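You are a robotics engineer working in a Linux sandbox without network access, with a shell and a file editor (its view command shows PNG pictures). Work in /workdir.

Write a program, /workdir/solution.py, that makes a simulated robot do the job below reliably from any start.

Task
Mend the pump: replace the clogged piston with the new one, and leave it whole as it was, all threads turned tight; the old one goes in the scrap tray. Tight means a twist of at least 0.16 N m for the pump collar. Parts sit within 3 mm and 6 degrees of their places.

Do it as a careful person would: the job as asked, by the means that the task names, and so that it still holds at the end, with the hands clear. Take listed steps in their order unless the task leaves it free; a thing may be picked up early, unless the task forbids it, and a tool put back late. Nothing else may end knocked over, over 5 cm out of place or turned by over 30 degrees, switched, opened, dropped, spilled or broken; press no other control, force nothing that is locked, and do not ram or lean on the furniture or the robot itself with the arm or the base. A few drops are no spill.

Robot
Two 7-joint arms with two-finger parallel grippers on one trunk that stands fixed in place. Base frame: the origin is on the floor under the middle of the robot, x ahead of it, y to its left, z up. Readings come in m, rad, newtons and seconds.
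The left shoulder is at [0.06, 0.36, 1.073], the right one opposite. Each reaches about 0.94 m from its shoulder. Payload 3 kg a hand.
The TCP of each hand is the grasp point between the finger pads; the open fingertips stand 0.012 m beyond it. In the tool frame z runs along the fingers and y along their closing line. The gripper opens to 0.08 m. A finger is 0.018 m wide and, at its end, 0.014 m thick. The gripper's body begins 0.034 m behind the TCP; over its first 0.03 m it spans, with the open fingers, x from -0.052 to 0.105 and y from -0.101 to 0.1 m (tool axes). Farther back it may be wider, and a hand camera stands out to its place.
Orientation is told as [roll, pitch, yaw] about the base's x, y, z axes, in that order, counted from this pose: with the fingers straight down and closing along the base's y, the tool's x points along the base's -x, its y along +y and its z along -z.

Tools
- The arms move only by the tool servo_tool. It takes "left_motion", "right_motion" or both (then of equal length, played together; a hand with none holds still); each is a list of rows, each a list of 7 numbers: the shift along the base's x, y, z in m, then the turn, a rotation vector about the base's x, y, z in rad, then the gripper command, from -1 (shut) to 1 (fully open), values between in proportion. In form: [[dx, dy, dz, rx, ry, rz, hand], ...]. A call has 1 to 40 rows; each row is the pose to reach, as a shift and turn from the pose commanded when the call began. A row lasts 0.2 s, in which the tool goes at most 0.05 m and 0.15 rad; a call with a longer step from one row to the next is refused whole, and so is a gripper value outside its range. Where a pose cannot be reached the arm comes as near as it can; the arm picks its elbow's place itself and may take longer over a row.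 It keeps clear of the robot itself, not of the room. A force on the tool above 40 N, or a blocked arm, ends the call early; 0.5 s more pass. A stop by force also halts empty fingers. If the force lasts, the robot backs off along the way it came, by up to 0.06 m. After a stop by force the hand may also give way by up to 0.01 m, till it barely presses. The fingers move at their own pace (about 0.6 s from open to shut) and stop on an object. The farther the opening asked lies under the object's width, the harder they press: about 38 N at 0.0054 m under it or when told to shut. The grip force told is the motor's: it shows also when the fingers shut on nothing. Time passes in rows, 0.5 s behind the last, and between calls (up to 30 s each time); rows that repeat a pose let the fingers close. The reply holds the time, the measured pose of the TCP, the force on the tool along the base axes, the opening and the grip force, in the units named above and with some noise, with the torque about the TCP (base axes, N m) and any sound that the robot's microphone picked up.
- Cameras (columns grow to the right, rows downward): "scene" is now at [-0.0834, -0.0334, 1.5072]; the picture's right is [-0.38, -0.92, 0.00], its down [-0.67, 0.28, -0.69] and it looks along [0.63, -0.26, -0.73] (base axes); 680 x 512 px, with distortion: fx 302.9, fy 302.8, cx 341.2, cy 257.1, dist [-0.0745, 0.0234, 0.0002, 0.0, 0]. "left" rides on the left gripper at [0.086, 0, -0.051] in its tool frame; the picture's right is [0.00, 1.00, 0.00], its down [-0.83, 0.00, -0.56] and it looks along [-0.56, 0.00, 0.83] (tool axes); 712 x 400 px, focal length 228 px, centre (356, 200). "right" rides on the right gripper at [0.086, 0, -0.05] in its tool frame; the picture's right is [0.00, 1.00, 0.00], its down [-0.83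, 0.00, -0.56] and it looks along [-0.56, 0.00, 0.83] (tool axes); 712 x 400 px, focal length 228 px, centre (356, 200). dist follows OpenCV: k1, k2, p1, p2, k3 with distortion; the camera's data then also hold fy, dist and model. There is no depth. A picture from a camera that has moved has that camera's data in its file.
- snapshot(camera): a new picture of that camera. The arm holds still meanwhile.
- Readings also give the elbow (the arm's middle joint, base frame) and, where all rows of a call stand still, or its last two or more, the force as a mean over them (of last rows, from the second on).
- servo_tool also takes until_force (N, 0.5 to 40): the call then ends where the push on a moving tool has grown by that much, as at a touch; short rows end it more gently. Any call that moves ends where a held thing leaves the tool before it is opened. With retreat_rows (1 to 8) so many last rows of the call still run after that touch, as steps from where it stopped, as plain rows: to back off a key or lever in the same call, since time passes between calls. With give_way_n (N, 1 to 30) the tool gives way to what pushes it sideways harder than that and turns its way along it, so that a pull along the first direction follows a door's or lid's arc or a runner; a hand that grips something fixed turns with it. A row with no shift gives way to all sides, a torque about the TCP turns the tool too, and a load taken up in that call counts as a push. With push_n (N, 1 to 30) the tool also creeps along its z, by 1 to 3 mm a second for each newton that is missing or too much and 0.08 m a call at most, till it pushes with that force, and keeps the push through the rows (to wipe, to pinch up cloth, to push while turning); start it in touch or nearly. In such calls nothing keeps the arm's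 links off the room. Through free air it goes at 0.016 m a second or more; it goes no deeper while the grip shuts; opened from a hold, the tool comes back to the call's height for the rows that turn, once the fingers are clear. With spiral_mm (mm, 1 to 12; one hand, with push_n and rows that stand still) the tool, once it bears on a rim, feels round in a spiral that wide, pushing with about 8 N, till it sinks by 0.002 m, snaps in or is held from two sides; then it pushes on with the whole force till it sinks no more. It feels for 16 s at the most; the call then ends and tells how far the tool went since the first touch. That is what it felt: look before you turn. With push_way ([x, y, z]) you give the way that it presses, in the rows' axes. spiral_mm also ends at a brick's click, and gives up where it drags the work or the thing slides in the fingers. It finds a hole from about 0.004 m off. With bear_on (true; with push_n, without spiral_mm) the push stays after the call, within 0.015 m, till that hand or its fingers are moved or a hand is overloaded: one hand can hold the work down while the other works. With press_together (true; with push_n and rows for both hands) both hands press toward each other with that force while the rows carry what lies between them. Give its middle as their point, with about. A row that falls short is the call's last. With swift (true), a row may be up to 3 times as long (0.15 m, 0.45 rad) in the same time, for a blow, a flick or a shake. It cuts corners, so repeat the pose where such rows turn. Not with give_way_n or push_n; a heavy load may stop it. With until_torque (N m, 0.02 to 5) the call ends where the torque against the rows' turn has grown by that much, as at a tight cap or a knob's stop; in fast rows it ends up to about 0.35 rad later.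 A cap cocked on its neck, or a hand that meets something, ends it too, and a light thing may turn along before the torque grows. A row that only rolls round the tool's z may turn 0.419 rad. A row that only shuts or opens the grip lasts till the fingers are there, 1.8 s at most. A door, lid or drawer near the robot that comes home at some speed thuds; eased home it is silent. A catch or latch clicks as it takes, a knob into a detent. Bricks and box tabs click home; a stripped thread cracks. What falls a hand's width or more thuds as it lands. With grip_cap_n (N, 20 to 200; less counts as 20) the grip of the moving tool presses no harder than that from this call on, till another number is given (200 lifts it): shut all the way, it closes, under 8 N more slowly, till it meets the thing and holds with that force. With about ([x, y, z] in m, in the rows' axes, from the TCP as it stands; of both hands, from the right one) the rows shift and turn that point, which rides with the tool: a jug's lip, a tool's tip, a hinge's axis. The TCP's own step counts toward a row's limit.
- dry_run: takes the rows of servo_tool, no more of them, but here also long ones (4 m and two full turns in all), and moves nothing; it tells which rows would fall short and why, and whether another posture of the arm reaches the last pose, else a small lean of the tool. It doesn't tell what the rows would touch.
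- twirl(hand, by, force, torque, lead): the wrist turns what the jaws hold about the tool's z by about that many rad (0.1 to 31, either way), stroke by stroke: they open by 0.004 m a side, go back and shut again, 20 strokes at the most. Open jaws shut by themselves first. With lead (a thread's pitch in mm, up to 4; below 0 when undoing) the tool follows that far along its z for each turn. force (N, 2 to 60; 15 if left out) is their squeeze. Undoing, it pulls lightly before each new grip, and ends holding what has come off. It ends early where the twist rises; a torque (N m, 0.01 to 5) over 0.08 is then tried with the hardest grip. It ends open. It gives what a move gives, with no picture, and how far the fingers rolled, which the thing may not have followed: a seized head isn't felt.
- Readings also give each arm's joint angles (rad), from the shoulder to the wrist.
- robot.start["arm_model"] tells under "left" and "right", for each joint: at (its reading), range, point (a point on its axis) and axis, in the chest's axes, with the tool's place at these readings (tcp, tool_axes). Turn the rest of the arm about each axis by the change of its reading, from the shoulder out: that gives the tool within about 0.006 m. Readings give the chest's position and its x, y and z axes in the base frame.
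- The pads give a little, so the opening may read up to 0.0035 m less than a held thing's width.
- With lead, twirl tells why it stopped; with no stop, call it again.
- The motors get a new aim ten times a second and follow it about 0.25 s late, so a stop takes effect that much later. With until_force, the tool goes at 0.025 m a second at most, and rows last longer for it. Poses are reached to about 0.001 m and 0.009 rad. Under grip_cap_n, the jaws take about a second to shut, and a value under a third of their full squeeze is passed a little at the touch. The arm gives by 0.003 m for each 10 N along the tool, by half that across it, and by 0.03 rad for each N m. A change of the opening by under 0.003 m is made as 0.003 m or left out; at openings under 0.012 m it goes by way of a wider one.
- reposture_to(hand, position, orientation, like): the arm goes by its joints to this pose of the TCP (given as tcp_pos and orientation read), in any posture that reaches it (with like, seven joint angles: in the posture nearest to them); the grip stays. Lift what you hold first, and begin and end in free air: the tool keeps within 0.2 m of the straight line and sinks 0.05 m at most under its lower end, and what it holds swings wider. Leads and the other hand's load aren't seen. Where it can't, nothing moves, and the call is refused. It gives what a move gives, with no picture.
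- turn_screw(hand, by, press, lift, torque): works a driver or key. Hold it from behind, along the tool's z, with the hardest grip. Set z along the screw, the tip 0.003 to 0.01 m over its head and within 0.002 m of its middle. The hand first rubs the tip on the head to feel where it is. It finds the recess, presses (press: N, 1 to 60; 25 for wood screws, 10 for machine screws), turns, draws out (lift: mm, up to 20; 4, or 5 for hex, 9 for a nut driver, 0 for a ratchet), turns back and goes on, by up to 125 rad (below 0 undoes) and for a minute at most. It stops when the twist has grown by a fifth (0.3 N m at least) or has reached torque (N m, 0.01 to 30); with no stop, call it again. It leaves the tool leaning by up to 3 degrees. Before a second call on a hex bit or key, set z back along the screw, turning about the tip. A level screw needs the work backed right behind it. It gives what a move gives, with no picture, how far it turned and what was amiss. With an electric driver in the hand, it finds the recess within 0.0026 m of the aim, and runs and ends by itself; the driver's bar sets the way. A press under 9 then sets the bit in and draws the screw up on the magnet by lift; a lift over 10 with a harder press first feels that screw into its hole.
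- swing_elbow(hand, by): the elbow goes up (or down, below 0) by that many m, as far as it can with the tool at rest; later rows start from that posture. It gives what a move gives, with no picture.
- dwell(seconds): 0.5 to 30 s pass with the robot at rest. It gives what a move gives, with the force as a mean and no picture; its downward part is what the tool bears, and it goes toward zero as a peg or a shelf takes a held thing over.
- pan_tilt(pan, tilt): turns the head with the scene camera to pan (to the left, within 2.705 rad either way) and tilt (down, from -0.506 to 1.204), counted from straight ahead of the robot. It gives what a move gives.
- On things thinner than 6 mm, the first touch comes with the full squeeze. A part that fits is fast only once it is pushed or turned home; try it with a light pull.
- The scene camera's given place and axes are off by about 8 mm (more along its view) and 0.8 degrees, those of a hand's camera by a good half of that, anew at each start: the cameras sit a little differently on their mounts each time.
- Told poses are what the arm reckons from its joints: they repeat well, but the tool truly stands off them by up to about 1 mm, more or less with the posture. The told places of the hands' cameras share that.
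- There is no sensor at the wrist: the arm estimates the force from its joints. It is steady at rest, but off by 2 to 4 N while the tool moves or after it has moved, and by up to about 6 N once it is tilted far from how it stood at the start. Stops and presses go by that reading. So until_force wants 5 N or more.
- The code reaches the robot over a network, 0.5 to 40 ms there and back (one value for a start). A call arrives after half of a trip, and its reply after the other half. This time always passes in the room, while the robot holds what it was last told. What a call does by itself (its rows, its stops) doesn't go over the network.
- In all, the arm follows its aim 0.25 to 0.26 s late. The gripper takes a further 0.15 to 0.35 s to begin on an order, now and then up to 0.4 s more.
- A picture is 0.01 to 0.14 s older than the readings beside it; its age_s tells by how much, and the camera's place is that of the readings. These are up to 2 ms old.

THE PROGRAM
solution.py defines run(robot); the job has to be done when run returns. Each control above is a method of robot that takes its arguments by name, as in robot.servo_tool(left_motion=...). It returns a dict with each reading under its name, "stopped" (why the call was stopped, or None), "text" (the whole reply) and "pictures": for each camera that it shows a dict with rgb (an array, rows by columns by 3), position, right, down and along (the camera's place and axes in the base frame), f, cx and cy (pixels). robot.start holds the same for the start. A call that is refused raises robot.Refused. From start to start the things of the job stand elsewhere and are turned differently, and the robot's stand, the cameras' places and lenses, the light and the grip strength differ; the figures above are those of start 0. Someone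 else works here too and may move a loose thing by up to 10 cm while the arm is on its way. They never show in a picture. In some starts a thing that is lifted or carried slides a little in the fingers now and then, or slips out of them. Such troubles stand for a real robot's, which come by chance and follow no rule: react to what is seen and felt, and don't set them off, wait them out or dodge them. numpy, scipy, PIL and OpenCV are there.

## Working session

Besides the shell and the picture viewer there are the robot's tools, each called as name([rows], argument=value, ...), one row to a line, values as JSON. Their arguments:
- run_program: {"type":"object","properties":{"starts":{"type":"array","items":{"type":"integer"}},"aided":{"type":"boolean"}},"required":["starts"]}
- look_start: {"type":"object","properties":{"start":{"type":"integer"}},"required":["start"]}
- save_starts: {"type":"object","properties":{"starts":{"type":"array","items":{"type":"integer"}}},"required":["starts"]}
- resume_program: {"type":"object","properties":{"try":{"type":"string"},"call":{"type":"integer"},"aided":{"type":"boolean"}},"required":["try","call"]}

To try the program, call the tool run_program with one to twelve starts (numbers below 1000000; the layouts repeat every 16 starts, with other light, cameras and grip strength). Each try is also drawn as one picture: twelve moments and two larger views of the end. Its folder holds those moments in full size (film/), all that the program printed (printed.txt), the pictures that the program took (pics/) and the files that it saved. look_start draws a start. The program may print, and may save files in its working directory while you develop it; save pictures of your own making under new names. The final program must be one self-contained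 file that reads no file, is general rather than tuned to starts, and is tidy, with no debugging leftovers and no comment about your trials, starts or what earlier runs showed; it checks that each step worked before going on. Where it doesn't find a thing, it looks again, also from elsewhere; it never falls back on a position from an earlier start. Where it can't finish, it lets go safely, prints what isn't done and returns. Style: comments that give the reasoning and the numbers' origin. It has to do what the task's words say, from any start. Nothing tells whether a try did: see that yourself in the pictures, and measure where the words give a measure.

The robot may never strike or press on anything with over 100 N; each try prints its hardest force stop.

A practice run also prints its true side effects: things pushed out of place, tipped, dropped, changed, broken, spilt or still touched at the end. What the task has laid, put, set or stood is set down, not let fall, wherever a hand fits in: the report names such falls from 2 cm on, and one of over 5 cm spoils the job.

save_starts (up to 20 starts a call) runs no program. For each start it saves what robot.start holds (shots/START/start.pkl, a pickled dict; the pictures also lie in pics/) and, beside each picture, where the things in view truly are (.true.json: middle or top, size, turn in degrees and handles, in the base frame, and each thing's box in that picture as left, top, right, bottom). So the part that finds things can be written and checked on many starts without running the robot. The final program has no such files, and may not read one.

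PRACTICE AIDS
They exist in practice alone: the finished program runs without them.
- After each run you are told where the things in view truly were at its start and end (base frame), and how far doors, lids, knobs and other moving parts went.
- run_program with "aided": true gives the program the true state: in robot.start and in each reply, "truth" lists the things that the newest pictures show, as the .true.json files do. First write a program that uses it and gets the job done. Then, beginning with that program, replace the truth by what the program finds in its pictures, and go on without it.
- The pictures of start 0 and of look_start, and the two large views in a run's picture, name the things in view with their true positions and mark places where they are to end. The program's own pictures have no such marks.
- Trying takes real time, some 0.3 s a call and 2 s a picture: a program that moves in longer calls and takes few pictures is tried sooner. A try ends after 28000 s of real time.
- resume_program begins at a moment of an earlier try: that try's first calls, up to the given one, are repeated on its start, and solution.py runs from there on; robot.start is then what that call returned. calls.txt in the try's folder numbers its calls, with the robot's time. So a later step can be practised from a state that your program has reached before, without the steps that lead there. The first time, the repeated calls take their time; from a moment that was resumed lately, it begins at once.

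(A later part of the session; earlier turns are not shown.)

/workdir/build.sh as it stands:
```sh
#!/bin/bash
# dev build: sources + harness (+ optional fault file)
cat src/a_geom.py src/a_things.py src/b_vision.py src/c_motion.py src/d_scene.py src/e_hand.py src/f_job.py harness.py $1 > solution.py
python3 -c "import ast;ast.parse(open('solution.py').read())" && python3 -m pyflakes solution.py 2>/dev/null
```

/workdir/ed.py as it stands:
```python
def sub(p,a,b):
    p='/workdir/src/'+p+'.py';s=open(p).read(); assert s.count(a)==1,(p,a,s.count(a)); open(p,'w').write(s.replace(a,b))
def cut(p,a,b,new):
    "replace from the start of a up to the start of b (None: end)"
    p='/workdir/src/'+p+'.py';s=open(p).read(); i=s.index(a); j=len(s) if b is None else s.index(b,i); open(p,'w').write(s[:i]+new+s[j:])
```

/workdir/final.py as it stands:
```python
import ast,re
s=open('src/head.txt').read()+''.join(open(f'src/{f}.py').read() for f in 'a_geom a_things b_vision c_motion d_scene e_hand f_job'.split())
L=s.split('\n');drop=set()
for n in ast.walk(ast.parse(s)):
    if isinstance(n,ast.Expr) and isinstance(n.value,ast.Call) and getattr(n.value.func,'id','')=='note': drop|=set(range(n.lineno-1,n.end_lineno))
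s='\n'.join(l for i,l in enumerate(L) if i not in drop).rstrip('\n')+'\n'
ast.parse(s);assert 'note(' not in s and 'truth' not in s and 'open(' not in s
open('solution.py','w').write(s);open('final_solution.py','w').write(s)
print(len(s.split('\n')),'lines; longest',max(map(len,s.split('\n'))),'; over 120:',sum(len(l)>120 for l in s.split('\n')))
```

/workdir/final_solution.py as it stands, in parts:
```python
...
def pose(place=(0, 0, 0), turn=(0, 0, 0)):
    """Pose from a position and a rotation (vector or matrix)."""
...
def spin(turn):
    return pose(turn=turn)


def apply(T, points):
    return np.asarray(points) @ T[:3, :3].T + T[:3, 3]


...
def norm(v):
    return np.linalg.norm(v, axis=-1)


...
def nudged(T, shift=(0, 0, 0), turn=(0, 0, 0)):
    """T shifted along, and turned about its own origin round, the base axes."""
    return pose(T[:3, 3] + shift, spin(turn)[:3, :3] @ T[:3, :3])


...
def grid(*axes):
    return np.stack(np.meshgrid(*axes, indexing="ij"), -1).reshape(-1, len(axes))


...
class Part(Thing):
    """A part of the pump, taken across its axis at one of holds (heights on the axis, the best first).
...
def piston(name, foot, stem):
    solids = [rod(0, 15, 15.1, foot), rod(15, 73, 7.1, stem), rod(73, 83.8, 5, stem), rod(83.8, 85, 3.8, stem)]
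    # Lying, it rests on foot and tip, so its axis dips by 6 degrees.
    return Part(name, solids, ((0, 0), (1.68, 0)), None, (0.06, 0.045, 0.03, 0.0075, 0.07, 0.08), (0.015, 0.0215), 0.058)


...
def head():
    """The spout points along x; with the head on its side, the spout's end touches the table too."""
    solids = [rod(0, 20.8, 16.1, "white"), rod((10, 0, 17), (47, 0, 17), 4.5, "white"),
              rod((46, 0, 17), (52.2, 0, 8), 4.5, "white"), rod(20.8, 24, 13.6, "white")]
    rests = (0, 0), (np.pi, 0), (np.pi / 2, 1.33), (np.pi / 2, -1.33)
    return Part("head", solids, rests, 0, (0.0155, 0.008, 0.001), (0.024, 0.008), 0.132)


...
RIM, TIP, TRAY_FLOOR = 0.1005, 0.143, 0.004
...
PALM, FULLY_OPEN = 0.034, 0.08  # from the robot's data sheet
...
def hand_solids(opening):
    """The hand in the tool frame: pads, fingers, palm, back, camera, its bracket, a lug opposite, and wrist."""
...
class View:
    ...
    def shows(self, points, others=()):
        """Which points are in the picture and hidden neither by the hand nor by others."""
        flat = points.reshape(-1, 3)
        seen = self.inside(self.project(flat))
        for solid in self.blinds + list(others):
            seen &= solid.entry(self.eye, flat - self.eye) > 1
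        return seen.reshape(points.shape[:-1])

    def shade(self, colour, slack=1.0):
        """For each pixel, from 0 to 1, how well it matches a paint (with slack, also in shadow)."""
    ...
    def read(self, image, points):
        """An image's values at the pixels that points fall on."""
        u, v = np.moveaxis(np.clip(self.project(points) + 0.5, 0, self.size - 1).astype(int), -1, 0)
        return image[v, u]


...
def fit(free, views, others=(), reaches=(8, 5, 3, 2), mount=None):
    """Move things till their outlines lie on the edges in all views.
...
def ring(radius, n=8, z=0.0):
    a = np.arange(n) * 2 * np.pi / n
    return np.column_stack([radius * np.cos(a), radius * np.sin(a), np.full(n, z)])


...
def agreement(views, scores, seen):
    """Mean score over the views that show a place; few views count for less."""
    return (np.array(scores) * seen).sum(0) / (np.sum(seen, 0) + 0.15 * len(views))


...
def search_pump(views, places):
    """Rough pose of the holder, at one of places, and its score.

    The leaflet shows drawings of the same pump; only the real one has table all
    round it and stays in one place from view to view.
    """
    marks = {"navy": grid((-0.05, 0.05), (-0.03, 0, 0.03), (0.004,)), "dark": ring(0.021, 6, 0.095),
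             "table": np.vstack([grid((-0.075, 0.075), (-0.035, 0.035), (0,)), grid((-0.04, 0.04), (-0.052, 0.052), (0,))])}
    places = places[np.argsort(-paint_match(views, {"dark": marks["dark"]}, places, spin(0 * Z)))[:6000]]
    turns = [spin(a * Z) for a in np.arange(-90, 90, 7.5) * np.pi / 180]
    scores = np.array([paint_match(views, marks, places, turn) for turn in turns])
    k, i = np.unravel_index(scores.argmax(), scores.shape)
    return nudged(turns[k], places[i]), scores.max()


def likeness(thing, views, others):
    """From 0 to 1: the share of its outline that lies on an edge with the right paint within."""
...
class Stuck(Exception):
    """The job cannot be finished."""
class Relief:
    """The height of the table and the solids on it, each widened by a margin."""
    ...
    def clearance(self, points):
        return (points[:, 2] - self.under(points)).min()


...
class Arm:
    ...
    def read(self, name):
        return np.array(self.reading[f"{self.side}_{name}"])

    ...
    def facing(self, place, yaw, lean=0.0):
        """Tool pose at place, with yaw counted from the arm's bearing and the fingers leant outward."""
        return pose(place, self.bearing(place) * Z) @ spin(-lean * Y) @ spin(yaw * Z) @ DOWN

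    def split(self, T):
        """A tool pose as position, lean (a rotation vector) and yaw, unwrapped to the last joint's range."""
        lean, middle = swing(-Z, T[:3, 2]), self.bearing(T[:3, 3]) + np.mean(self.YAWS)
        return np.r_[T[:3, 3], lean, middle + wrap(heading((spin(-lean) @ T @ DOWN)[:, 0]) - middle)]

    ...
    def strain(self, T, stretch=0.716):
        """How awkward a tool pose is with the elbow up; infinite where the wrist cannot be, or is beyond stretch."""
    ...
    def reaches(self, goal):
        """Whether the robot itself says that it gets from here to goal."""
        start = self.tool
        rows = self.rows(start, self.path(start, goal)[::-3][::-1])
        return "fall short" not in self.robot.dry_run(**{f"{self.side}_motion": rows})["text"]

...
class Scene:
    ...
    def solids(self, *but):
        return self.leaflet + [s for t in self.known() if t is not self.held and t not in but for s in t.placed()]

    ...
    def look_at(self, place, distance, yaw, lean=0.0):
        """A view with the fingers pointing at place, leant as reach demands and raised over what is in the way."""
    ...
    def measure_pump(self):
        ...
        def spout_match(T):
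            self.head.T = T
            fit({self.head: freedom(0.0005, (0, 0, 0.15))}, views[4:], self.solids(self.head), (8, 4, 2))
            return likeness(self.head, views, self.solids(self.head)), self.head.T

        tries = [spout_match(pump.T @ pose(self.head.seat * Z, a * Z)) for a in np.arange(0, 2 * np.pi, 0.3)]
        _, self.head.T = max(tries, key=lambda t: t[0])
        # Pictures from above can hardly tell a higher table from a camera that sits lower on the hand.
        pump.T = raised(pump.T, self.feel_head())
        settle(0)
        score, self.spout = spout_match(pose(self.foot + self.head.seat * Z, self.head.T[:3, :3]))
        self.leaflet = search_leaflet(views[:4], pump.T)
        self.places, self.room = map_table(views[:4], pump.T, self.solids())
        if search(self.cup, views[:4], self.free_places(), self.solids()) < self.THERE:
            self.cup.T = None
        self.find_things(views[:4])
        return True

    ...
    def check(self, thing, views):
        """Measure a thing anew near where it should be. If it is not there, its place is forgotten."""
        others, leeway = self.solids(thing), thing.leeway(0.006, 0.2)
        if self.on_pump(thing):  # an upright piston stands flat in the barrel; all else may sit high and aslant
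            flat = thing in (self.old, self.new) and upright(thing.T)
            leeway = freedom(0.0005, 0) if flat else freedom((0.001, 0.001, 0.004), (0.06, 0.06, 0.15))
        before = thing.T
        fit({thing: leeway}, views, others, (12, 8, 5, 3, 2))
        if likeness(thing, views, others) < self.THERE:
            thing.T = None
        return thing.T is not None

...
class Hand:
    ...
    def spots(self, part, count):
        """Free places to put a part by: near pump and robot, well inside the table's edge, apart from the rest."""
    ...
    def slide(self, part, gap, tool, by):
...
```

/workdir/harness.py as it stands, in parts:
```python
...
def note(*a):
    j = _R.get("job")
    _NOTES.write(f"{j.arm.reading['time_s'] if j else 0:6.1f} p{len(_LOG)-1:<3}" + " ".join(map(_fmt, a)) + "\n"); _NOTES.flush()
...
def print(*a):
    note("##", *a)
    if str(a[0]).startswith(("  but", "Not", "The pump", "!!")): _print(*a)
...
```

```bash
cd /workdir && cat src/e_hand.py
```

```text
# ----------------------------------------------------------------------------
# Handling. A grip is the tool's pose in a part's frame. It is chosen so that the
# hand fits both where the part lies and where it is to go.
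# ----------------------------------------------------------------------------
Grip = namedtuple("Grip", "cost T width")


def grips(part):
    """All grips that fit a part, cheapest first; those of no cost come straight down its axis."""
    found, axis = [], np.outer(np.arange(0.0005, PISTON_LENGTH, 0.001), Z)
    widths = np.max([2 * s.half[0] * (s.distance(axis) < 0) for s in part.core], 0)

    def fits(T, width):
        return min(s.distance(apply(inverse(T), part.skin)).min() for s in hand_solids(width + 0.004)) > 0.0015

    # The fingers close level, so a part with a spout needs a turn for each way it can rest.
    turns = {a - roll for _, roll in part.rests for a in (0, np.pi)[:2 - part.round]}
    for hold, turn, lean, back in product(part.holds, turns, np.arange(-42, 42) * 0.075, (0, 0.004, 0.008, 0.0115)):
        T = pose(hold * Z, turn * Z) @ spin(lean * Y) @ DOWN @ pose(-back * Z)
        # What lies between the pads, 2.5 mm or more from their edges, and for what length.
        x, _, z = apply(inverse(T), axis).T
        between = widths[(np.abs(x) < 0.0065) & (np.abs(z - 0.002) < 0.0075)]
        width = between.max(initial=0)
        if width and (between > width - 0.001).sum() > 2 and (back == 0 or abs(np.sin(lean)) > 0.5):
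            if fits(T, width):
                cost = 0.2 * abs(lean) + 0.05 * part.holds.index(hold) + 20 * back + 0.3 * (turn % np.pi > 0)
                found.append(Grip(cost, T, round(width, 3)))
    # By its faces, for where a finger has no room beside it.
    thickness, out = part.faces
    for turn, side in product(np.arange(-21, 21) * 0.15, (-1, 1)):
        T = pose(thickness / 2 * Z, turn * Z) @ pose(out * X, -np.pi / 2 * Y) @ spin(side * np.pi / 2 * Z)
        if abs(turn) < (1.3 if part.round else 4) and fits(T, thickness):
            found.append(Grip(1, T, thickness))
    return sorted(found, key=lambda grip: grip.cost)


class Hand:
    HOVER = 0.05  # over a grip: the part is in full view, and the fingertips are above it
    GAP = 0.02  # how much wider than a part the fingers stand to take it or let it go
    # Aims to try in turn. The tightest fit, the collar's hole over the piston's shoulder, leaves 0.9 mm all round.
    AIMS = np.vstack([ring(0, 1), ring(0.001, 6)[[0, 3, 1, 4, 2, 5]], ring(0.002, 10)])

    def __init__(self, scene):
        self.scene, self.arm = scene, scene.arm
        self.grips = {part: grips(part) for part in scene.loose[1:]}

    def costs(self, part, poses, grips):
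        """What it costs to hold part by each grip (rows) at each pose; infinite where the hand does not fit."""
        scene, arm = self.scene, self.arm
        tight, wide = (Relief(scene.foot, scene.solids(part), margin) for margin in (0.004, 0.018))
        table = np.full((len(grips), len(poses)), np.inf)
        tools = np.reshape(poses, (1, -1, 4, 4)) @ np.array([grip.T for grip in grips])[:, None]
        # Most are ruled out at a glance: the fingers would point up, or the hand's body be in the table.
        lowest = (tools[..., 2, :3] @ hand_skin()[::7].T).min(-1) + tools[..., 2, 3]
        for i, j in np.argwhere((tools[..., 2, 2] < -0.1) & (lowest > scene.foot[2])):
            grip, tool = grips[i], tools[i, j]
            if grip.cost < np.inf and tight.clearance(apply(tool, hand_skin(grip.width))) > 0.001:
                if (strain := arm.strain(tool)) < np.inf:
                    body = arm.body(tool, grip.width, round(grip.width + self.GAP, 3))
                    if tight.clearance(body) > 0.001:
                        # The camera looks 0.6 rad off the fingers; the flatter its view, the worse it judges distance.
                        flat = max(0, angle(tool[:3, :3] @ (-0.56, 0, 0.83), -Z) - 0.6)
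                        table[i, j] = grip.cost + strain + flat + 0.3 * (wide.clearance(body) < 0)
        return table

    def cheapest(self, tables, poses, grips):
        """The cheapest grip, with its pose in each table, that the robot confirms it reaches; or None."""
        for _ in range(20):
            total = sum(table.min(1, initial=np.inf) for table in tables)
            i = total.argmin()
            if total[i] == np.inf:
                break
            columns = [table[i].argmin() for table in tables]
            for table, these, j in zip(tables, poses, columns):
                if not self.arm.reaches(these[j] @ grips[i].T):
                    note("dry run fails", self.arm.split(these[j] @ grips[i].T))
                    table[i, j] = np.inf
                    break
            else:
                note("plan cost", total[i], grips[i].width, [self.arm.split(these[j] @ grips[i].T) for these, j in zip(poses, columns)])
                return grips[i], [these[j] for these, j in zip(poses, columns)]
        return None

    def spots(self, part, count):
        """Free places to put a part by: near pump and robot, well inside the table's edge, apart from the rest."""
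        scene, others = self.scene, self.scene.solids(part)
        places, room = scene.places[scene.room > 0.02], scene.room[scene.room > 0.02]
        # Down at the table the fingers need 0.07 m. Higher up the hand's body needs 0.12 m
        # from what is tall, and from the piston that stands or will stand in the tray.
        gap = np.min([s.distance(places + 0.01 * Z) for s in others], 0)
        tall = [s for s in others if s.T[2, 3] > scene.foot[2] + 0.025]
        tall += [] if scene.tray.T is None else [rod(0, 90, 7).placed(scene.tray.T)]
        air = np.min([s.distance(places + 0.06 * Z) for s in tall], 0)
        score = 1 + 1.5 * np.minimum(room, 0.05) + np.minimum(gap, 0.07) + 0.5 * np.minimum(air, 0.12)
        out = norm((places - self.arm.shoulder)[:, :2])
        score -= 0.12 * norm(places - scene.foot) + 0.1 * np.maximum(0, out - 0.5) + 0.5 * np.maximum(0, out - 0.7)
        for leaflet in scene.leaflet:  # what stands behind it has not been seen
            score *= apply(inverse(leaflet.T), places)[:, 2] > leaflet.half[2] + 0.02
        return places[peaks(places, score * (gap > 0.03), 0.05, count)]

    def resting(self, part, places, rests, ways):
        """Poses in which part can rest at places without touching anything else."""
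        relief = Relief(self.scene.foot, self.scene.solids(part), 0.006)
        poses = [part.resting(place, way, rest) for place in places for rest in rests
                 for way in (ways[:1] if part.round and rest[0] in (0, np.pi) else ways)]
        return [T for T in poses if relief.clearance(apply(T, part.skin)) > -0.002]

    def plan(self, part, goals, straight):
        """A grip, the part's pose to go with it and, if needed, a stop to put it down and take it anew; or None.

        A stop is two poses: as the part is let go, and as it then rests.
        """
        grips, here = self.grips[part], part.spins(part.T)
        for most in (0,) if straight else (0, np.inf):
            good = [grip if grip.cost <= most else grip._replace(cost=np.inf) for grip in grips]
            last = self.costs(part, goals, good)
            if choice := self.cheapest([self.costs(part, here, good), last], [here, goals], grips):
                return choice[0], choice[1][0], None

        first = self.costs(part, here, grips)
        if first.min() == np.inf:
            return None
        # No one grip serves: go by way of up to five stops on free spots. The table hardly lets the
        # hand turn a part by a right angle, so it may also be set on its edge, to tip the last 0.35 rad by itself.
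        rests = {(lean, roll) for lean, _ in part.rests for side, roll in part.rests if 0 < side < 3}
        ways = self.arm.bearing(self.scene.foot) + np.arange(16) * np.pi / 8
        stops, takes, puts = [], [], []
        for place, (lean, roll), way in product(self.spots(part, 3), rests, ways):
            if self.resting(part, [place], [(lean, roll)], [way]):
                rolls = (roll, roll + np.pi)[:1 + part.round]
                tips = [0] + [tip for tip in (-0.35, 0.35) if part.tips_back((lean, roll), tip)]
                stops.append([part.resting(place, way, (lean + tip, r)) for tip in tips for r in rolls])
                table = self.costs(part, stops[-1], grips)
                takes.append(table[:, :len(rolls)])
                puts.append(np.hstack([takes[-1], 1.5 + table[:, len(rolls):]]))
        take, put = (np.reshape([table.min(1) for table in tables], (-1, len(grips))) for tables in (takes, puts))
        to_go = last.min(1, initial=np.inf)  # for each grip; onward is the same for each stop
        for _ in range(5):
            onward = 1 + (take + to_go).min(1)
            to_go = np.minimum(to_go, (put + onward[:, None]).min(0, initial=np.inf))
        totals = (first.min(1) + put).min(1) + onward
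        note("stops", np.sort(totals)[:6])
        for k in np.argsort(totals):
            if totals[k] < np.inf and (choice := self.cheapest([first, puts[k]], [here, stops[k]], grips)):
                return choice[0], choice[1][0], (choice[1][1], stops[k][0])
        return None

    def drag(self, part):
        """Slide a part out of a tight corner with one fingertip on top of it, which needs no room beside it."""
        scene, arm = self.scene, self.arm
        skin, body = apply(part.T, part.skin), apply(part.T, part.solids[0].skin(0.002))
        top = np.r_[body[:, :2].mean(0), skin[norm(skin[:, :2] - body[:, :2].mean(0)) < 0.015, 2].max()]
        relief = Relief(scene.foot, scene.solids(part), 0.004)
        tools = []
        for gap, side, yaw, lean in product((0, FULLY_OPEN), (0, 1), np.arange(-1.8, 3.5, 0.15), np.arange(-4, 5) * 0.2):
            turn = arm.facing(top, yaw) @ spin(lean * Y)
            pad = apply(turn, hand_solids(gap)[side].skin(0.007))
            tool = nudged(turn, top - pad[pad[:, 2] < pad[:, 2].min() + 0.001].mean(0))
            if arm.strain(tool) < np.inf and relief.clearance(arm.body(tool, gap)) > 0.004:
                tools.append((arm.strain(tool), gap, tool))
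        tools = sorted(tools, key=lambda t: t[0]) if skin[:, 2].max() < body[:, 2].max() + 0.02 else []  # not a standing piston
        # As far as it can towards a free spot. It may have to scrape past what it lies against.
        hard = Relief(scene.foot, scene.solids(part), 0)
        ways = [(spot - top) * (1, 1, 0) for spot in self.spots(part, 30)]
        for far, way in product((0.11, 0.08, 0.05, 0.03), ways):
            shifts = np.linspace(0 * Z, way * min(1, far / norm(way)), 9)
            if norm(way) < 0.03 or min(hard.clearance(skin + shift) for shift in shifts[1:]) < -0.004:
                continue
            behind = -0.008 * abs(part.T[2, 2]) * way / norm(way)  # pressed behind its middle, it does not tip
            for _, gap, tool in tools:
                path = [nudged(tool, behind + shift) for shift in shifts]
                if all(relief.clearance(arm.body(T, gap)) > 0.004 and arm.strain(T) < np.inf for T in path):
                    if arm.reaches(path[0]):
                        note("drag", part.name, gap, arm.split(tool), 1000 * shifts[-1])
                        return self.slide(part, gap, path[0], shifts[-1])
        raise Stuck(f"the hand finds no way to get at the {part.name} as it lies")

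    def slide(self, part, gap, tool, by):
        scene, arm = self.scene, self.arm
        arm.fingers(gap)
        scene.travel(raised(tool, 0.02))
        if not arm.move(raised(tool, -0.006), step=0.002, until_force=5):
            raise Mishap(f"the fingertip does not feel the {part.name}")
        note("touched", 1000 * (arm.tool - tool)[:3, 3], arm.read("contact_force"))
        arm.shift(by, step=0.003, push_n=5, push_way=[0, 0, -1])
        note("slid", 1000 * (arm.tool - tool)[:3, 3], arm.read("contact_force"))
        part.T = nudged(part.T, by)
        arm.shift(self.HOVER * Z, step=0.01)
        scene.find_things()

    def close_on(self, part, width):
        """Shut the fingers on part. The pads give up to 3.5 mm; any other width is not the part."""
        if not -0.0045 < self.arm.fingers(0) - width < 0.002:
            raise Mishap(f"the fingers did not get hold of the {part.name}")

    def pick_up(self, part, grip):
        """Take part by grip, after a last look. False, with nothing done, if it has been moved."""
        scene, arm, before = self.scene, self.arm, part.T
        arm.fingers(grip.width + self.GAP)
        scene.travel(raised(part.T @ grip.T, self.HOVER))
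        if not scene.check(part, [scene.look()]):
            raise Mishap(f"the {part.name} is no longer where it was")
        if norm(apply(part.T, part.skin) - apply(before, part.skin)).max() > 0.008:
            return False
        arm.move(raised(part.T @ grip.T, 0.025))
        if arm.move(part.T @ grip.T, step=0.005, until_force=8):
            raise Mishap(f"the hand met something on its way to the {part.name}")
        self.close_on(part, grip.width)
        scene.held, scene.grip = part, grip.T
        # A seated head lets go at about 10 N; anything else comes freely.
        if arm.shift(0.02 * Z, step=0.003, until_force=30):
            raise Mishap(f"the {part.name} does not come away")
        return True

    def fetch(self, part, goals, straight=False):
        """End up holding part by a grip that can bring it to one of goals."""
        for _ in range(8):
            plan = self.plan(part, goals, straight)
            if plan is None:
                self.drag(part)
                continue
            grip, part.T, stop = plan
            if self.pick_up(part, grip):
                if stop is None:
                    return
                self.place(part.spins(stop[0]))
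                self.let_go(stop[1])
        raise Mishap(f"the {part.name} could not be brought into a good grip")

    def present_grip(self):
        return [Grip(0, self.scene.grip, round(float(self.arm.read("opening")) + 0.002, 3))]

    def carry(self, goals, over=0.0):
        """Bring the held part above the best of goals, as it really sits in the fingers. Returns that goal."""
        scene = self.scene
        for _ in range(3):
            grips = self.present_grip()
            choice = self.cheapest([self.costs(scene.held, goals, grips)], [goals], grips)
            if choice is None:
                break
            goal = choice[1][0]
            scene.travel(raised(goal @ scene.grip, over + SLIDE))
            if scene.check_held() < 0.004:
                return goal
        raise Mishap(f"the {scene.held.name} sits badly in the fingers")

    def feel_down(self, tool, aims):
        """Lower the tool by touch, trying aims wherever its load catches on a rim. True if it got down to tool."""
        arm, aim = self.arm, np.zeros(3)
        arm.move(raised(tool, arm.tool[2, 3] - tool[2, 3]))
        for _ in range(4):
            if not arm.move(nudged(tool, aim - SLIDE * Z), step=0.002, until_force=5):
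                raise Mishap(f"the {self.scene.held.name} finds nothing to rest on")
            caught = arm.tool[2, 3]
            note("lowered", self.scene.held.name, 1000 * (arm.tool - tool)[:3, 3], 1000 * aim[:2])
            if caught - tool[2, 3] < 0.004:  # on a rim it stops 7 mm high or more
                return True
            arm.move(raised(nudged(tool, aim), caught - tool[2, 3] + 0.002))
            for other in aims:
                arm.shift(other - aim)
                aim = other
                arm.shift(-0.004 * Z)  # 2 mm past the rim, which is 7 N if it still bears
                note("  probe", 1000 * aim[:2], 1000 * (arm.tool[2, 3] - caught), arm.read("contact_force")[2])
                if arm.tool[2, 3] < caught - 0.0012:
                    break
                arm.shift(0.004 * Z)
            else:
                break
        return False

    def place(self, goals, over=0.0):
        """Set the held part on one of goals and return that; from over above it, it goes into or on to something."""
        for _ in range(3):
            goal = self.carry(goals, over)
            if self.feel_down(goal @ self.scene.grip, self.AIMS if over else ()):
                return goal
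        raise Mishap(f"the {self.scene.held.name} does not go down into its place")

    def let_go(self, goal):
        """Open, rise, and see that the part has stayed at goal."""
        scene, arm, part = self.scene, self.arm, self.scene.held
        part.T, scene.held = goal, None
        arm.fingers(float(arm.read("opening")) + self.GAP)
        arm.shift(self.HOVER * Z, step=0.01)
        if not scene.check(part, [scene.look()]):
            raise Mishap(f"the {part.name} has not stayed where it was put")

    def put_by(self, by_feel=False):
        """Set the held part down on a free spot: upright if the grip allows it, else as it can rest or is held.

        by_feel is for a part that may sit anyhow in the fingers: it is let go wherever it touches.
        """
        scene, part, grips = self.scene, self.scene.held, self.present_grip()
        up = (self.arm.tool @ inverse(scene.grip))[2, :3]
        for rest, place in product(part.rests + ((angle(up, Z), np.pi - heading(up)),), self.spots(part, 12)):
            goals = [T for R in self.resting(part, [place], [rest], np.arange(12) * np.pi / 6) for T in part.spins(R)]
            if choice := self.cheapest([self.costs(part, goals, grips)], [goals], grips):
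                if not by_feel:
                    return self.let_go(self.place(goals))
                goal = choice[1][0]
                scene.travel(raised(goal @ scene.grip, 2 * SLIDE))
                self.arm.move(raised(goal @ scene.grip, -SLIDE), step=0.003, until_force=5)
                return self.let_go(goal)
        raise Stuck(f"there is no room to put the {part.name} by")
```

```bash
cd /workdir && cat src/f_job.py harness.py x_drop2.py x_flip.py
```

```text
# ----------------------------------------------------------------------------
# The job. The next step follows from where the parts were last seen, so after
# a slip or a miss the work goes on from whatever state things are in.
# ----------------------------------------------------------------------------
class Job:
    STROKE = 4.8  # rad: one turn of the wrist, with 0.3 rad to spare at either end of its range
    TWIST = 0.5  # N m: the 0.16 asked for, and more than twice the reading's noise of 0.12 on top

    def __init__(self, robot):
        self.robot, self.arm = robot, Arm(robot, "right")
        self.scene = Scene(robot, self.arm)
        self.hand = Hand(self.scene)
        self.tight = self.snapped = self.inspected = False

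    def clear_left_arm(self):
        """The right arm does all the work; the left one waits high up on its own side."""
        left = Arm(self.robot, "left")
        left.shift(max(0, 1.2 - left.tool[2, 3]) * Z)
        left.shift((0.4, 0.5, 1.2) - left.tool[:3, 3])

    def next_step(self):
        """What is to be done now, in words, and the method that does it."""
        scene = self.scene
        if scene.holder.T is None or scene.places is None:
            return "find the pump", scene.find_pump
        if scene.held:
            return f"put the {scene.held.name} by", self.hand.put_by
        if any(thing.T is None for thing in scene.loose):
            return "find the parts", scene.find_things
        new_is_in = scene.on_pump(scene.new) and upright(scene.new.T)
        if scene.on_pump(scene.head) and not (new_is_in and self.tight):
            return "take the head off", lambda: self.lift_off(scene.head)
        if scene.on_thread() and not new_is_in:
            return "unscrew the collar", self.unscrew_collar
        if scene.on_pump(scene.collar) and not new_is_in:
            return "lift the collar off", lambda: self.lift_off(scene.collar)
        if not scene.in_tray(scene.old):
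            return "put the clogged piston in the tray", self.scrap_old_piston
        if not new_is_in:
            return "put the new piston in", self.insert_new_piston
        if not scene.on_thread():
            return "put the collar on", self.put_on_collar
        if not self.tight:
            return "tighten the collar", self.tighten_collar
        if not (self.snapped and self.is_home(scene.head)):
            return "press the head on", self.press_on_head
        if not self.inspected:
            return "look the work over", self.inspect
        return None

    def is_home(self, part):
        """Within the 3 mm and 6 degrees asked for, less what the pictures may be off."""
        off = inverse(self.scene.seat(part)) @ part.T
        turned = angle(off[:3, 2], Z) if part.round else norm(rotvec(off))
        note("home", part.name, 1000 * off[:3, 3], np.degrees(turned))
        return norm(off[:3, 3]) < 0.0025 and turned < np.radians(5)

    def lift_off(self, part):
        self.snapped = False
        self.hand.fetch(part, [part.T], straight=True)

    def reach_round_collar(self):
        """Bring the open hand down over the pump. Returns the TCP's height at which the palm would touch the piston."""
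        scene, arm = self.scene, self.arm
        lowest = arm.facing(scene.foot + (TIP - PALM) * Z, np.mean(arm.YAWS))
        arm.fingers(FULLY_OPEN)
        scene.travel(raised(lowest, self.hand.HOVER))
        if not scene.check(scene.collar, [scene.look()]):
            raise Mishap("the collar is not on the barrel")
        if arm.move(raised(lowest, 0.002), step=0.005, until_force=8):
            raise Mishap("the hand does not get down to the collar")
        return lowest[2, 3]

    def take_collar(self, height, yaw):
        """Grip the collar on the barrel afresh, with the wrist at yaw."""
        arm, place = self.arm, np.r_[self.scene.foot[:2], height]
        arm.fingers(COLLAR_WIDTH + 0.015)
        arm.shift(roll=yaw + arm.bearing(place) - arm.split(arm.tool)[6])
        arm.move(arm.facing(place, yaw))
        self.hand.close_on(self.scene.collar, COLLAR_WIDTH)

    def feel_axis(self, height):
        """Grip the tight collar from four sides; each grip draws the hand on to its true axis.

        Pictures and readings disagree by up to 2 mm, which is more than the fits leave.
        """
        pulls = []
        for yaw in np.mean(self.arm.YAWS) + np.array([3, 1, -1, -3]) * np.pi / 4:
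            self.take_collar(height, yaw)
            closing_line = self.arm.tool[:3, 1] * (1, 1, 0)
            pulls.append(closing_line * (closing_line @ (self.arm.tool[:3, 3] - self.scene.foot)))
        note("felt axis", 1000 * np.array(pulls)[:, :2].ravel(), 1000 * np.sum(pulls, 0) / 2)
        self.scene.correct(np.sum(pulls, 0) / 2)  # each direction is felt twice

    def unscrew_collar(self):
        scene, arm, collar = self.scene, self.arm, self.scene.collar
        self.tight = False
        height = self.reach_round_collar() + 0.0015
        if not scene.skew.any():
            self.feel_axis(height)
        for _ in range(7):  # four strokes are enough if the jaws do not slip
            self.take_collar(height, np.mean(arm.YAWS) - self.STROKE / 2)
            arm.shift(PITCH * self.STROKE / (2 * np.pi) * Z, self.STROKE)
            # A pull of 4 mm, which is 13 N if the thread still holds: a free collar follows it.
            before = arm.tool[2, 3]
            arm.shift(0.004 * Z, step=0.002)
            note("pull", 1000 * (arm.tool[2, 3] - before))
            if arm.tool[2, 3] - before > 0.0025:
                scene.held, scene.grip = collar, raised(DOWN, COLLAR_HEIGHT)
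                if not arm.shift(0.01 * Z, step=0.003, until_force=12):
                    arm.shift(0.045 * Z, step=0.006)
                    return
                scene.held = None
            arm.shift((before - arm.tool[2, 3] - 0.002) * Z)
        raise Mishap("the collar does not come off")

    def scrap_old_piston(self):
        scene, hand, old = self.scene, self.hand, self.scene.old

        def goals():
            floor = apply(scene.tray.T, TRAY_FLOOR * Z)
            ways = heading(scene.tray.T[:, 0]) + np.arange(8) * np.pi / 4
            return [T for R in hand.resting(old, [floor], old.rests, ways) for T in old.spins(R)]

        hand.fetch(old, goals())
        # It waits over the rim while the tray is checked, which someone may have moved.
        hand.carry(goals(), 0.024)
        if not scene.check(scene.tray, [scene.look()]):
            scene.find_things()
        hand.let_go(hand.place(goals()))

    def insert_new_piston(self):
        scene, hand, new = self.scene, self.hand, self.scene.new
        goals = new.spins(scene.seat(new))
        hand.fetch(new, goals)
        hand.let_go(hand.place(goals, RIM - new.seat))

    def put_on_collar(self):
        scene, hand, collar = self.scene, self.hand, self.scene.collar
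        self.tight = False
        goals = collar.spins(raised(scene.seat(collar), 3 * PITCH))
        hand.fetch(collar, goals, straight=True)
        hand.let_go(hand.place(goals, TIP - collar.seat - 3 * PITCH))

    def tighten_collar(self):
        scene, arm, collar = self.scene, self.arm, self.scene.collar
        palm, lead = self.reach_round_collar(), PITCH * self.STROKE / (2 * np.pi)
        first = np.mean(arm.YAWS) + self.STROKE / 2
        # Quick strokes till 2 mm short of the seat, as they cannot stop at once; the rest gently.
        to_go = min(collar.T[2, 3] - scene.seat(collar)[2, 3], 3 * PITCH)
        for _ in range(int((to_go - 0.002) / lead)):
            self.take_collar(palm + lead + 0.0015, first)
            if arm.shift(-(lead + 0.0007) * Z, -self.STROKE, until_torque=0.4):
                break
        for _ in range(5):
            self.take_collar(palm + PITCH + 0.001, first)
            stopped = arm.heed(self.robot.twirl(hand="right", by=6, force=30, lead=1000 * PITCH, torque=self.TWIST))
            arm.gap = FULLY_OPEN
            # The proof: with the deepest, hardest grip a further turn is stopped by the twist.
            if stopped:
                self.take_collar(palm + 0.001, np.mean(arm.YAWS))
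                self.tight = arm.shift(roll=-0.3, pace=0.02, until_torque=self.TWIST)
                note("proof", self.tight, arm.read("wrist_torque"))
                if self.tight:
                    break
        collar.T = scene.seat(collar)
        arm.fingers(FULLY_OPEN)
        arm.shift(self.hand.HOVER * Z, step=0.01)
        if not (scene.check(collar, [scene.look()]) and self.is_home(collar) and self.tight):
            collar.T = scene.seat(collar)
            self.unscrew_collar()  # it has gone on crooked: off with it, and on again

    def press_on_head(self):
        scene, hand, arm, head = self.scene, self.hand, self.arm, self.scene.head
        self.snapped = self.inspected = False
        hand.fetch(head, [scene.spout], straight=True)
        # With the tip in its socket it stops 2 mm short of home, and snaps in from about 15 N on.
        hand.place([raised(scene.spout, 0.002)], TIP - head.seat)
        for force in 22, 30:
            arm.shift(-0.014 * Z, step=0.002, until_force=force)
            self.snapped = "snap" in arm.reading["text"]
            note("pressed", self.snapped, 1000 * (arm.tool - scene.spout @ scene.grip)[:3, 3], arm.read("contact_force"))
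            if self.snapped:
                break
            arm.shift(0.008 * Z)
        hand.let_go(scene.spout)

    def inspect(self):
        self.scene.find_things()
        self.inspected = True

    def recover(self):
        """After a mishap: rise clear, put down what is still held, and look where everything is."""
        scene, arm = self.scene, self.arm
        if arm.fell_short():
            arm.regain_posture()
        if not scene.held:
            arm.fingers(max(arm.gap, float(arm.read("opening")) + self.hand.GAP))
        arm.shift(np.clip(CLEAR - arm.tool[2, 3], 0, self.hand.HOVER) * Z, step=0.01)
        if scene.held and arm.is_empty():
            scene.held.T = scene.held = None
        if scene.held:
            self.hand.put_by(by_feel=True)
        if scene.places is not None:
            scene.find_things()

    def work(self):
        self.clear_left_arm()
        troubled = False
        for _ in range(45):  # 12 steps if nothing goes wrong
            step = ("get clear", self.recover) if troubled else self.next_step()
            if step is None:
                return
            try:
                print(step[0])
                step[1]()
                troubled = False
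            except Mishap as what:
                print("  but:", what)
                troubled = True
        raise Stuck("too many goes have failed")

    def withdraw(self):
        """Set down what is still held, if need be right where the hand is, and take the hand well clear."""
        scene, arm = self.scene, self.arm
        with suppress(Mishap, Stuck):
            if scene.held:
                self.hand.put_by(by_feel=True)
        with suppress(Mishap):
            if scene.held:
                arm.shift(-0.25 * Z, step=0.01, until_force=5)
        with suppress(Mishap):
            arm.fingers(FULLY_OPEN)
            arm.shift(max(0, CLEAR - arm.tool[2, 3]) * Z)


def run(robot):
    job = Job(robot)
    try:
        job.work()
        print("The pump is mended and the clogged piston is in the scrap tray.")
    except (Stuck, robot.Refused) as why:
        print(f"Not finished, because {why}. Still to do: {job.next_step()[0]}, and all after it.")
    job.withdraw()


# ---- development harness (not part of the final program) ----
import json, time, pickle
np.set_printoptions(precision=2, suppress=True, linewidth=250)
_LOG, _NOTES, _R = [], open("notes.txt", "w"), {}
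def _fmt(a):
    if isinstance(a, np.ndarray) and a.shape == (4, 4):
        return f"<{a[0,3]*1000:.1f} {a[1,3]*1000:.1f} {a[2,3]*1000:.1f} lean {np.degrees(angle(a[:3,2],Z)):.1f} to {np.degrees(heading(a[:,2])):.0f} x {np.degrees(heading(a[:,0])):.1f}>"
    if isinstance(a, (float, np.floating)): return f"{a:.2f}"
    return str(a)
def note(*a):
    j = _R.get("job")
    _NOTES.write(f"{j.arm.reading['time_s'] if j else 0:6.1f} p{len(_LOG)-1:<3}" + " ".join(map(_fmt, a)) + "\n"); _NOTES.flush()
_print = print
def print(*a):
    note("##", *a)
    if str(a[0]).startswith(("  but", "Not", "The pump", "!!")): _print(*a)
_init = Job.__init__
def _i(self, robot): _init(self, robot); _R["job"] = self
Job.__init__ = _i
_look = Scene.look
def _l(self):
    class Spy:
        def snapshot(s, **k):
            s.rep = robot.snapshot(**k); return s.rep
    robot = self.robot; self.robot = spy = Spy()
    try: v = _look(self)
    finally: self.robot = robot
    rd = self.arm.reading
    _LOG.append(dict(tag=str(len(_LOG)), t=rd["time_s"], tcp=rd["right_tcp_pos"], ori=rd["right_orientation"], op=rd["right_opening"], q=rd["right_joint angles"], truth=spy.rep.get("truth"),
        grey=None if self.grey is None else self.grey.tolist(), mount=self.mount.tolist(), skew=self.skew.tolist(), held=self.held and self.held.name, grip=None if self.grip is None else self.grip.tolist(),
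        things={t.name: None if t.T is None else t.T.tolist() for t in [self.holder, self.cup] + self.loose}, leaflet=[(s.T.tolist(), s.half.tolist()) for s in self.leaflet]))
    json.dump(_LOG, open("log.json", "w"))
    if self.places is not None: np.savez("table.npz", places=self.places, room=self.room)
    return v
Scene.look = _l
_heed = Arm.heed
def _h(self, reply):
    for l in reply["text"].split("\n"):
        if any(k in l for k in ("heard", "out of reach", "passed its", "left the tool", "blocked", "rolled")): note(">", l[:150])
    return _heed(self, reply)
Arm.heed = _h

# ---- fault injection: the fingers open at random moments while a part is carried ----
_play = Arm.play
_F = dict(held=None, left=None, n=0, rng=None)
P_DROP, MOST = 1.0, 2
def _p(self, rows, **options):
    scene = _R["job"].scene
    if _F["rng"] is None: _F["rng"] = np.random.default_rng(int(np.asarray(self.robot.start["pictures"]["right"]["rgb"]).sum()))
    if scene.held is not _F["held"]:
        _F["held"] = scene.held
        _F["left"] = _F["rng"].uniform(0.02, 0.14) if scene.held and scene.held.name == ("head", "collar", "")[_F["n"]] and _F["n"] < MOST and _F["rng"].random() < P_DROP else None
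    if scene.held and _F["left"] is not None and not options:
        gone = np.cumsum(norm(np.diff(np.vstack([np.zeros(3), np.array(rows)[:, :3]]), axis=0)))
        if gone[-1] > _F["left"]:
            i = int(np.searchsorted(gone, _F["left"]))
            g = min(1, 2 * (float(self.read("opening")) + 0.008) / FULLY_OPEN - 1)
            rows = [r[:6] + [g if k >= i else r[6]] for k, r in enumerate((rows + rows[-1:] * 3)[:i + 4])]
            _play(self, rows)
            _F["left"] = None; _F["n"] += 1
            print("!! dropped", scene.held.name, np.round(1000 * apply(inverse(scene.holder.T), self.tool[:3, 3])))
            self.shift(); self.shift()
            raise Mishap("injected")
        _F["left"] -= gone[-1]
    return _play(self, rows, **options)
Arm.play = _p

# ---- fault injection: the parked head is turned over, and dragged ----
_put_by = Hand.put_by
_DONE = set()
def _pb(self, by_feel=False):
    part = self.scene.held
    _put_by(self, by_feel)
    if part.name == "head" and part.name not in _DONE and not by_feel:
        _DONE.add(part.name)
        rng = np.random.default_rng(int(np.asarray(self.arm.robot.start["pictures"]["right"]["rgb"]).sum()) + len(_DONE))
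        self.drag(part)
        roll = rng.choice([1.33, -1.33])
        for lean in (np.pi / 2, np.pi)[:rng.integers(1, 3)]:
            opts = [(p, w) for p in self.spots(part, 3) for w in np.arange(16) * np.pi / 8 if self.resting(part, [p], [(lean, roll)], [w])]
            goals = [part.resting(p, w, (lean - 0.3, roll)) for p, w in opts]
            print("!! turning", np.round((lean, roll), 1))
            self.fetch(part, goals)
            g = self.place(goals)
            p, w = opts[[np.allclose(g, T) for T in goals].index(True)]
            self.let_go(part.resting(p, w, (lean, roll)))
            self.drag(part)
        print("!! turned")
Hand.put_by = _pb
```

```bash
cd /workdir && cat ed.py && awk 'length>120{print FILENAME": "FNR": "$0}' final_solution.py && cat > unused.py <<'EOF'
import ast,sys,builtins
src=open('final_solution.py').read();t=ast.parse(src)
for f in ast.walk(t):
    if isinstance(f,ast.FunctionDef):
        st={n.id for n in ast.walk(f) if isinstance(n,ast.Name) and isinstance(n.ctx,ast.Store)}|{a.arg for a in f.args.args}
        ld={n.id for n in ast.walk(f) if isinstance(n,ast.Name) and isinstance(n.ctx,ast.Load)}
        u=st-ld-{'_','self'}
        if u: print(f.name,f.lineno,u)
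names={n.id for n in ast.walk(t) if isinstance(n,ast.Name) and isinstance(n.ctx,ast.Load)}|{n.attr for n in ast.walk(t) if isinstance(n,ast.Attribute) and isinstance(n.ctx,ast.Load)}
defs={n.name for n in ast.walk(t) if isinstance(n,(ast.FunctionDef,ast.ClassDef))}|{n.id for n in ast.walk(t) if isinstance(n,ast.Name) and isinstance(n.ctx,ast.Store)}|{n.attr for n in ast.walk(t) if isinstance(n,ast.Attribute) and isinstance(n.ctx,ast.Store)}|{(a.asname or a.name) for n in ast.walk(t) if isinstance(n,(ast.Import,ast.ImportFrom)) for a in n.names}
print('never read:',defs-names)
args={a.arg for n in ast.walk(t) if isinstance(n,ast.arguments) for a in n.args+n.kwonlyargs+[x for x in (n.vararg,n.kwarg) if x]}|{n.name for n in ast.walk(t) if isinstance(n,ast.ExceptHandler)}
print('undefined:',{n.id for n in ast.walk(t) if isinstance(n,ast.Name) and isinstance(n.ctx,ast.Load)}-defs-args-set(dir(builtins)))
EOF
python3 unused.py; cat notes.py; ls runs | tail -5
```

```text
def sub(p,a,b):
    p='/workdir/src/'+p+'.py';s=open(p).read(); assert s.count(a)==1,(p,a,s.count(a)); open(p,'w').write(s.replace(a,b))
def cut(p,a,b,new):
    "replace from the start of a up to the start of b (None: end)"
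    p='/workdir/src/'+p+'.py';s=open(p).read(); i=s.index(a); j=len(s) if b is None else s.index(b,i); open(p,'w').write(s[:i]+new+s[j:])
final_solution.py: 236:     return Part(name, solids, ((0, 0), (1.68, 0)), None, (0.06, 0.045, 0.03, 0.0075, 0.07, 0.08), (0.015, 0.0215), 0.058)
final_solution.py: 241:     return Part("collar", solids, ((0, 0), (np.pi, 0), (np.pi / 2, 0)), 0.0185, (0.018, 0.010, 0.003), (0.02, 0.02), 0.0835)
final_solution.py: 479:              "table": np.vstack([grid((-0.075, 0.075), (-0.035, 0.035), (0,)), grid((-0.04, 0.04), (-0.052, 0.052), (0,))])}
final_solution.py: 624:     painted = agreement(views, [v.read(v.shade("table"), places) for v in views], [v.shows(places, others) for v in views])
final_solution.py: 805:         """After falling short, a joint is at its end or the elbow past straight; only a move by the joints undoes that."""
final_solution.py: 972:         views += [self.look_at(self.foot + 0.1 * Z, 0.1, yaw, lean) for yaw, lean in ((3.0, 0.25), (1.57, 0), (0, 0.25))]
final_solution.py: 1262:         for gap, side, yaw, lean in product((0, FULLY_OPEN), (0, 1), np.arange(-1.8, 3.5, 0.15), np.arange(-4, 5) * 0.2):
final_solution.py: 1268:         tools = sorted(tools, key=lambda t: t[0]) if skin[:, 2].max() < body[:, 2].max() + 0.02 else []  # not a standing piston
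measure_pump 951 {'score'}
check 1018 {'before'}
never read: {'_', 'run'}
undefined: set()
import sys,re,glob
# usage: nt.py run-prefix [regex]
for d in sorted(glob.glob(f'runs/{sys.argv[1]}*')):
    print('==',d)
    try: L=open(d+'/notes.txt').read().split('\n')
    except: continue
    for l in L:
        if len(sys.argv)<3 or re.search(sys.argv[2],l): print(l[:int(sys.argv[3]) if len(sys.argv)>3 else 190])
031_start83
031_start85
031_start86
031_start87
031_start88
```

```bash
cd /workdir && python3 - <<'EOF'
from ed import *
sub('a_things','''    # Lying, it rests on foot and tip, so its axis dips by 6 degrees.
    return Part(name, solids, ((0, 0), (1.68, 0)), None, (0.06, 0.045, 0.03, 0.0075, 0.07, 0.08), (0.015, 0.0215), 0.058)
''','''    rests = (0, 0), (1.68, 0)  # lying, it rests on foot and tip, so its axis dips by 6 degrees
    return Part(name, solids, rests, None, (0.06, 0.045, 0.03, 0.0075, 0.07, 0.08), (0.015, 0.0215), 0.058)
''')
sub('a_things','''    return Part("collar", solids, ((0, 0), (np.pi, 0), (np.pi / 2, 0)), 0.0185, (0.018, 0.010, 0.003), (0.02, 0.02), 0.0835)
''','''    rests = (0, 0), (np.pi, 0), (np.pi / 2, 0)
    return Part("collar", solids, rests, 0.0185, (0.018, 0.010, 0.003), (0.02, 0.02), 0.0835)
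''')
sub('b_vision','''    marks = {"navy": grid((-0.05, 0.05), (-0.03, 0, 0.03), (0.004,)), "dark": ring(0.021, 6, 0.095),
             "table": np.vstack([grid((-0.075, 0.075), (-0.035, 0.035), (0,)), grid((-0.04, 0.04), (-0.052, 0.052), (0,))])}
''','''    around = np.vstack([grid((-0.075, 0.075), (-0.035, 0.035), (0,)), grid((-0.04, 0.04), (-0.052, 0.052), (0,))])
    marks = {"navy": grid((-0.05, 0.05), (-0.03, 0, 0.03), (0.004,)), "dark": ring(0.021, 6, 0.095), "table": around}
''')
sub('b_vision','''    painted = agreement(views, [v.read(v.shade("table"), places) for v in views], [v.shows(places, others) for v in views])
''','''    shown = [view.shows(places, others) for view in views]
    painted = agreement(views, [view.read(view.shade("table"), places) for view in views], shown)
''')
sub('c_motion','"""After falling short, a joint is at its end or the elbow past straight; only a move by the joints undoes that."""',
 '"""After falling short, a joint is at its end or the elbow past straight: undo that by the joints."""')
sub('d_scene','''        views += [self.look_at(self.foot + 0.1 * Z, 0.1, yaw, lean) for yaw, lean in ((3.0, 0.25), (1.57, 0), (0, 0.25))]
''','''        views += [self.look_at(self.foot + RIM * Z, 0.1, *way) for way in ((3.0, 0.25), (1.57, 0), (0, 0.25))]
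''')
sub('d_scene','''        score, self.spout = spout_match(pose(self.foot + self.head.seat * Z, self.head.T[:3, :3]))
        note("pump", likeness(pump, views, []), pump.T, "head", score, self.spout, "mount", self.mount)
''','''        _, self.spout = spout_match(pose(self.foot + self.head.seat * Z, self.head.T[:3, :3]))
        note("pump", likeness(pump, views, []), pump.T, "head", _, self.spout, "mount", self.mount)
''')
sub('d_scene','''        before = thing.T
        fit({thing: leeway}, views, others, (12, 8, 5, 3, 2))
        note("check", thing.name, likeness(thing, views, others), thing.T, "moved", 1000 * (thing.T - before)[:3, 3])
''','''        note("expect", thing.name, thing.T)
        fit({thing: leeway}, views, others, (12, 8, 5, 3, 2))
        note("check", thing.name, likeness(thing, views, others), thing.T)
''')
cut('e_hand','    def drag(self, part):','    def slide(self','''    def fingertips(self, place, relief):
        """Openings and tool poses that set one fingertip on place and clear relief, the easiest first."""
        arm, found = self.arm, []
        yaws, leans = np.arange(-1.8, 3.5, 0.15), np.arange(-4, 5) * 0.2
        for gap, side, yaw, lean in product((0, FULLY_OPEN), (0, 1), yaws, leans):
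            turn = arm.facing(place, yaw) @ spin(lean * Y)
            pad = apply(turn, hand_solids(gap)[side].skin(0.007))
            tool = nudged(turn, place - pad[pad[:, 2] < pad[:, 2].min() + 0.001].mean(0))
            if arm.strain(tool) < np.inf and relief.clearance(arm.body(tool, gap)) > 0.004:
                found.append((gap, tool))
        return sorted(found, key=lambda f: arm.strain(f[1]))

    def drag(self, part):
        """Slide a part out of a tight corner with one fingertip on top of it, which needs no room beside it."""
        scene, arm = self.scene, self.arm
        skin, body = apply(part.T, part.skin), apply(part.T, part.solids[0].skin(0.002))
        top = np.r_[body[:, :2].mean(0), skin[norm(skin[:, :2] - body[:, :2].mean(0)) < 0.015, 2].max()]
        relief, hard = (Relief(scene.foot, scene.solids(part), margin) for margin in (0.004, 0))
        would_topple = skin[:, 2].max() > body[:, 2].max() + 0.02  # a standing piston
        tools = [] if would_topple else self.fingertips(top, relief)
        # Pressed behind its middle, it does not tip. An overturned collar is hollow up to its rim.
        behind = abs(part.T[2, 2]) * (0.023 if part is scene.collar and part.T[2, 2] < 0 else 0.008)
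        # As far as it can towards a free spot. It may have to scrape past what it lies against.
        ways = [(spot - top) * (1, 1, 0) for spot in self.spots(part, 30)]
        for far, way in product((0.11, 0.08, 0.05, 0.03), ways):
            shifts = np.linspace(0 * Z, way * min(1, far / norm(way)), 9)
            if norm(way) < 0.03 or min(hard.clearance(skin + shift) for shift in shifts[1:]) < -0.004:
                continue
            for gap, tool in tools:
                path = [nudged(tool, shift - behind * way / norm(way)) for shift in shifts]
                if all(relief.clearance(arm.body(T, gap)) > 0.004 and arm.strain(T) < np.inf for T in path):
                    if arm.reaches(path[0]):
                        note("drag", part.name, gap, arm.split(tool), 1000 * shifts[-1])
                        return self.slide(part, gap, path[0], shifts[-1])
        raise Stuck(f"the hand finds no way to get at the {part.name} as it lies")

''')
EOF
python3 final.py; python3 unused.py; ./build.sh x_drop2.py; python3 notes.py 031_start85 '##|drag|touched|slid' | head -60
```

```text
1655 lines; longest 120 ; over 120: 0
never read: {'_', 'run'}
undefined: set()
== runs/031_start85
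   0.0 p-1 ## find the pump
  66.4 p9  ## take the head off
  85.7 p10 ## put the head by
  88.8 p10 ## !! dropped head [-54.  -0. 162.]
  90.6 p10 ##   but: injected
  90.6 p10 ## get clear
 112.4 p14 ## unscrew the collar
 204.5 p15 ## put the collar by
 207.6 p15 ## !! dropped collar [-51.  -0. 187.]
 209.6 p15 ##   but: injected
 209.6 p15 ## get clear
 257.4 p22 ## put the clogged piston in the tray
 290.1 p27 ## put the new piston in
 323.8 p30 ## put the collar on
 323.8 p30 drag collar 0.08 [ 0.64 -0.06  0.8   0.    0.    0.    0.4 ] [  -8.21 -109.69   -0.  ]
 332.8 p30 touched [-0.   -0.31  0.76] [-1.6  0.4  1.2]
 340.7 p30 slid [  -8.8  -109.71  -34.44] [-1.   0.1  1. ]
 422.6 p38 ##   but: the hand met something on its way to the collar
 422.6 p38 ## get clear
 444.9 p42 ## put the collar on
 444.9 p42 drag collar 0.08 [ 0.62 -0.08  0.77  0.    0.    0.    0.38] [   2.65 -109.97   -0.  ]
 458.2 p42 ##   but: the fingertip does not feel the collar
 458.2 p42 ## get clear
 479.7 p46 ## put the collar on
 479.7 p46 drag collar 0.08 [ 0.62 -0.08  0.77  0.    0.    0.    0.38] [   2.5  -109.97   -0.  ]
 493.1 p46 ##   but: the fingertip does not feel the collar
 493.1 p46 ## get clear
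 513.4 p50 ## put the collar on
 513.4 p50 drag collar 0.08 [ 0.62 -0.08  0.77  0.    0.    0.    0.38] [   2.48 -109.97   -0.  ]
 526.9 p50 ##   but: the fingertip does not feel the collar
 526.9 p50 ## get clear
 547.5 p54 ## put the collar on
 547.5 p54 drag collar 0.08 [ 0.62 -0.08  0.77  0.    0.    0.    0.38] [   2.68 -109.97   -0.  ]
 560.9 p54 ##   but: the fingertip does not feel the collar
 560.9 p54 ## get clear
 582.4 p58 ## put the collar on
 582.4 p58 drag collar 0.08 [ 0.62 -0.08  0.77  0.    0.    0.    0.38] [   2.61 -109.97   -0.  ]
 595.9 p58 ##   but: the fingertip does not feel the collar
 595.9 p58 ## get clear
 617.4 p62 ## put the collar on
 617.4 p62 drag collar 0.08 [ 0.62 -0.08  0.77  0.    0.    0.    0.38] [  -1.32 -109.99   -0.  ]
 630.9 p62 ##   but: the fingertip does not feel the collar
 630.9 p62 ## get clear
 652.4 p66 ## put the collar on
 652.4 p66 drag collar 0.08 [ 0.62 -0.08  0.77  0.    0.    0.    0.38] [   2.64 -109.97   -0.  ]
 665.6 p66 ##   but: the fingertip does not feel the collar
 665.6 p66 ## get clear
 687.3 p70 ## put the collar on
 687.3 p70 drag collar 0.08 [ 0.62 -0.08  0.77  0.    0.    0.    0.38] [  -1.42 -109.99   -0.  ]
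 700.4 p70 ##   but: the fingertip does not feel the collar
 700.4 p70 ## get clear
 721.9 p74 ## put the collar on
 721.9 p74 drag collar 0.08 [ 0.62 -0.08  0.77  0.    0.    0.    0.38] [   2.56 -109.97   -0.  ]
 735.3 p74 ##   but: the fingertip does not feel the collar
 735.3 p74 ## get clear
 756.9 p78 ## put the collar on
 756.9 p78 drag collar 0.08 [ 0.62 -0.08  0.77  0.    0.    0.    0.38] [   2.47 -109.97   -0.  ]
 770.3 p78 ##   but: the fingertip does not feel the collar
 770.3 p78 ## get clear
```

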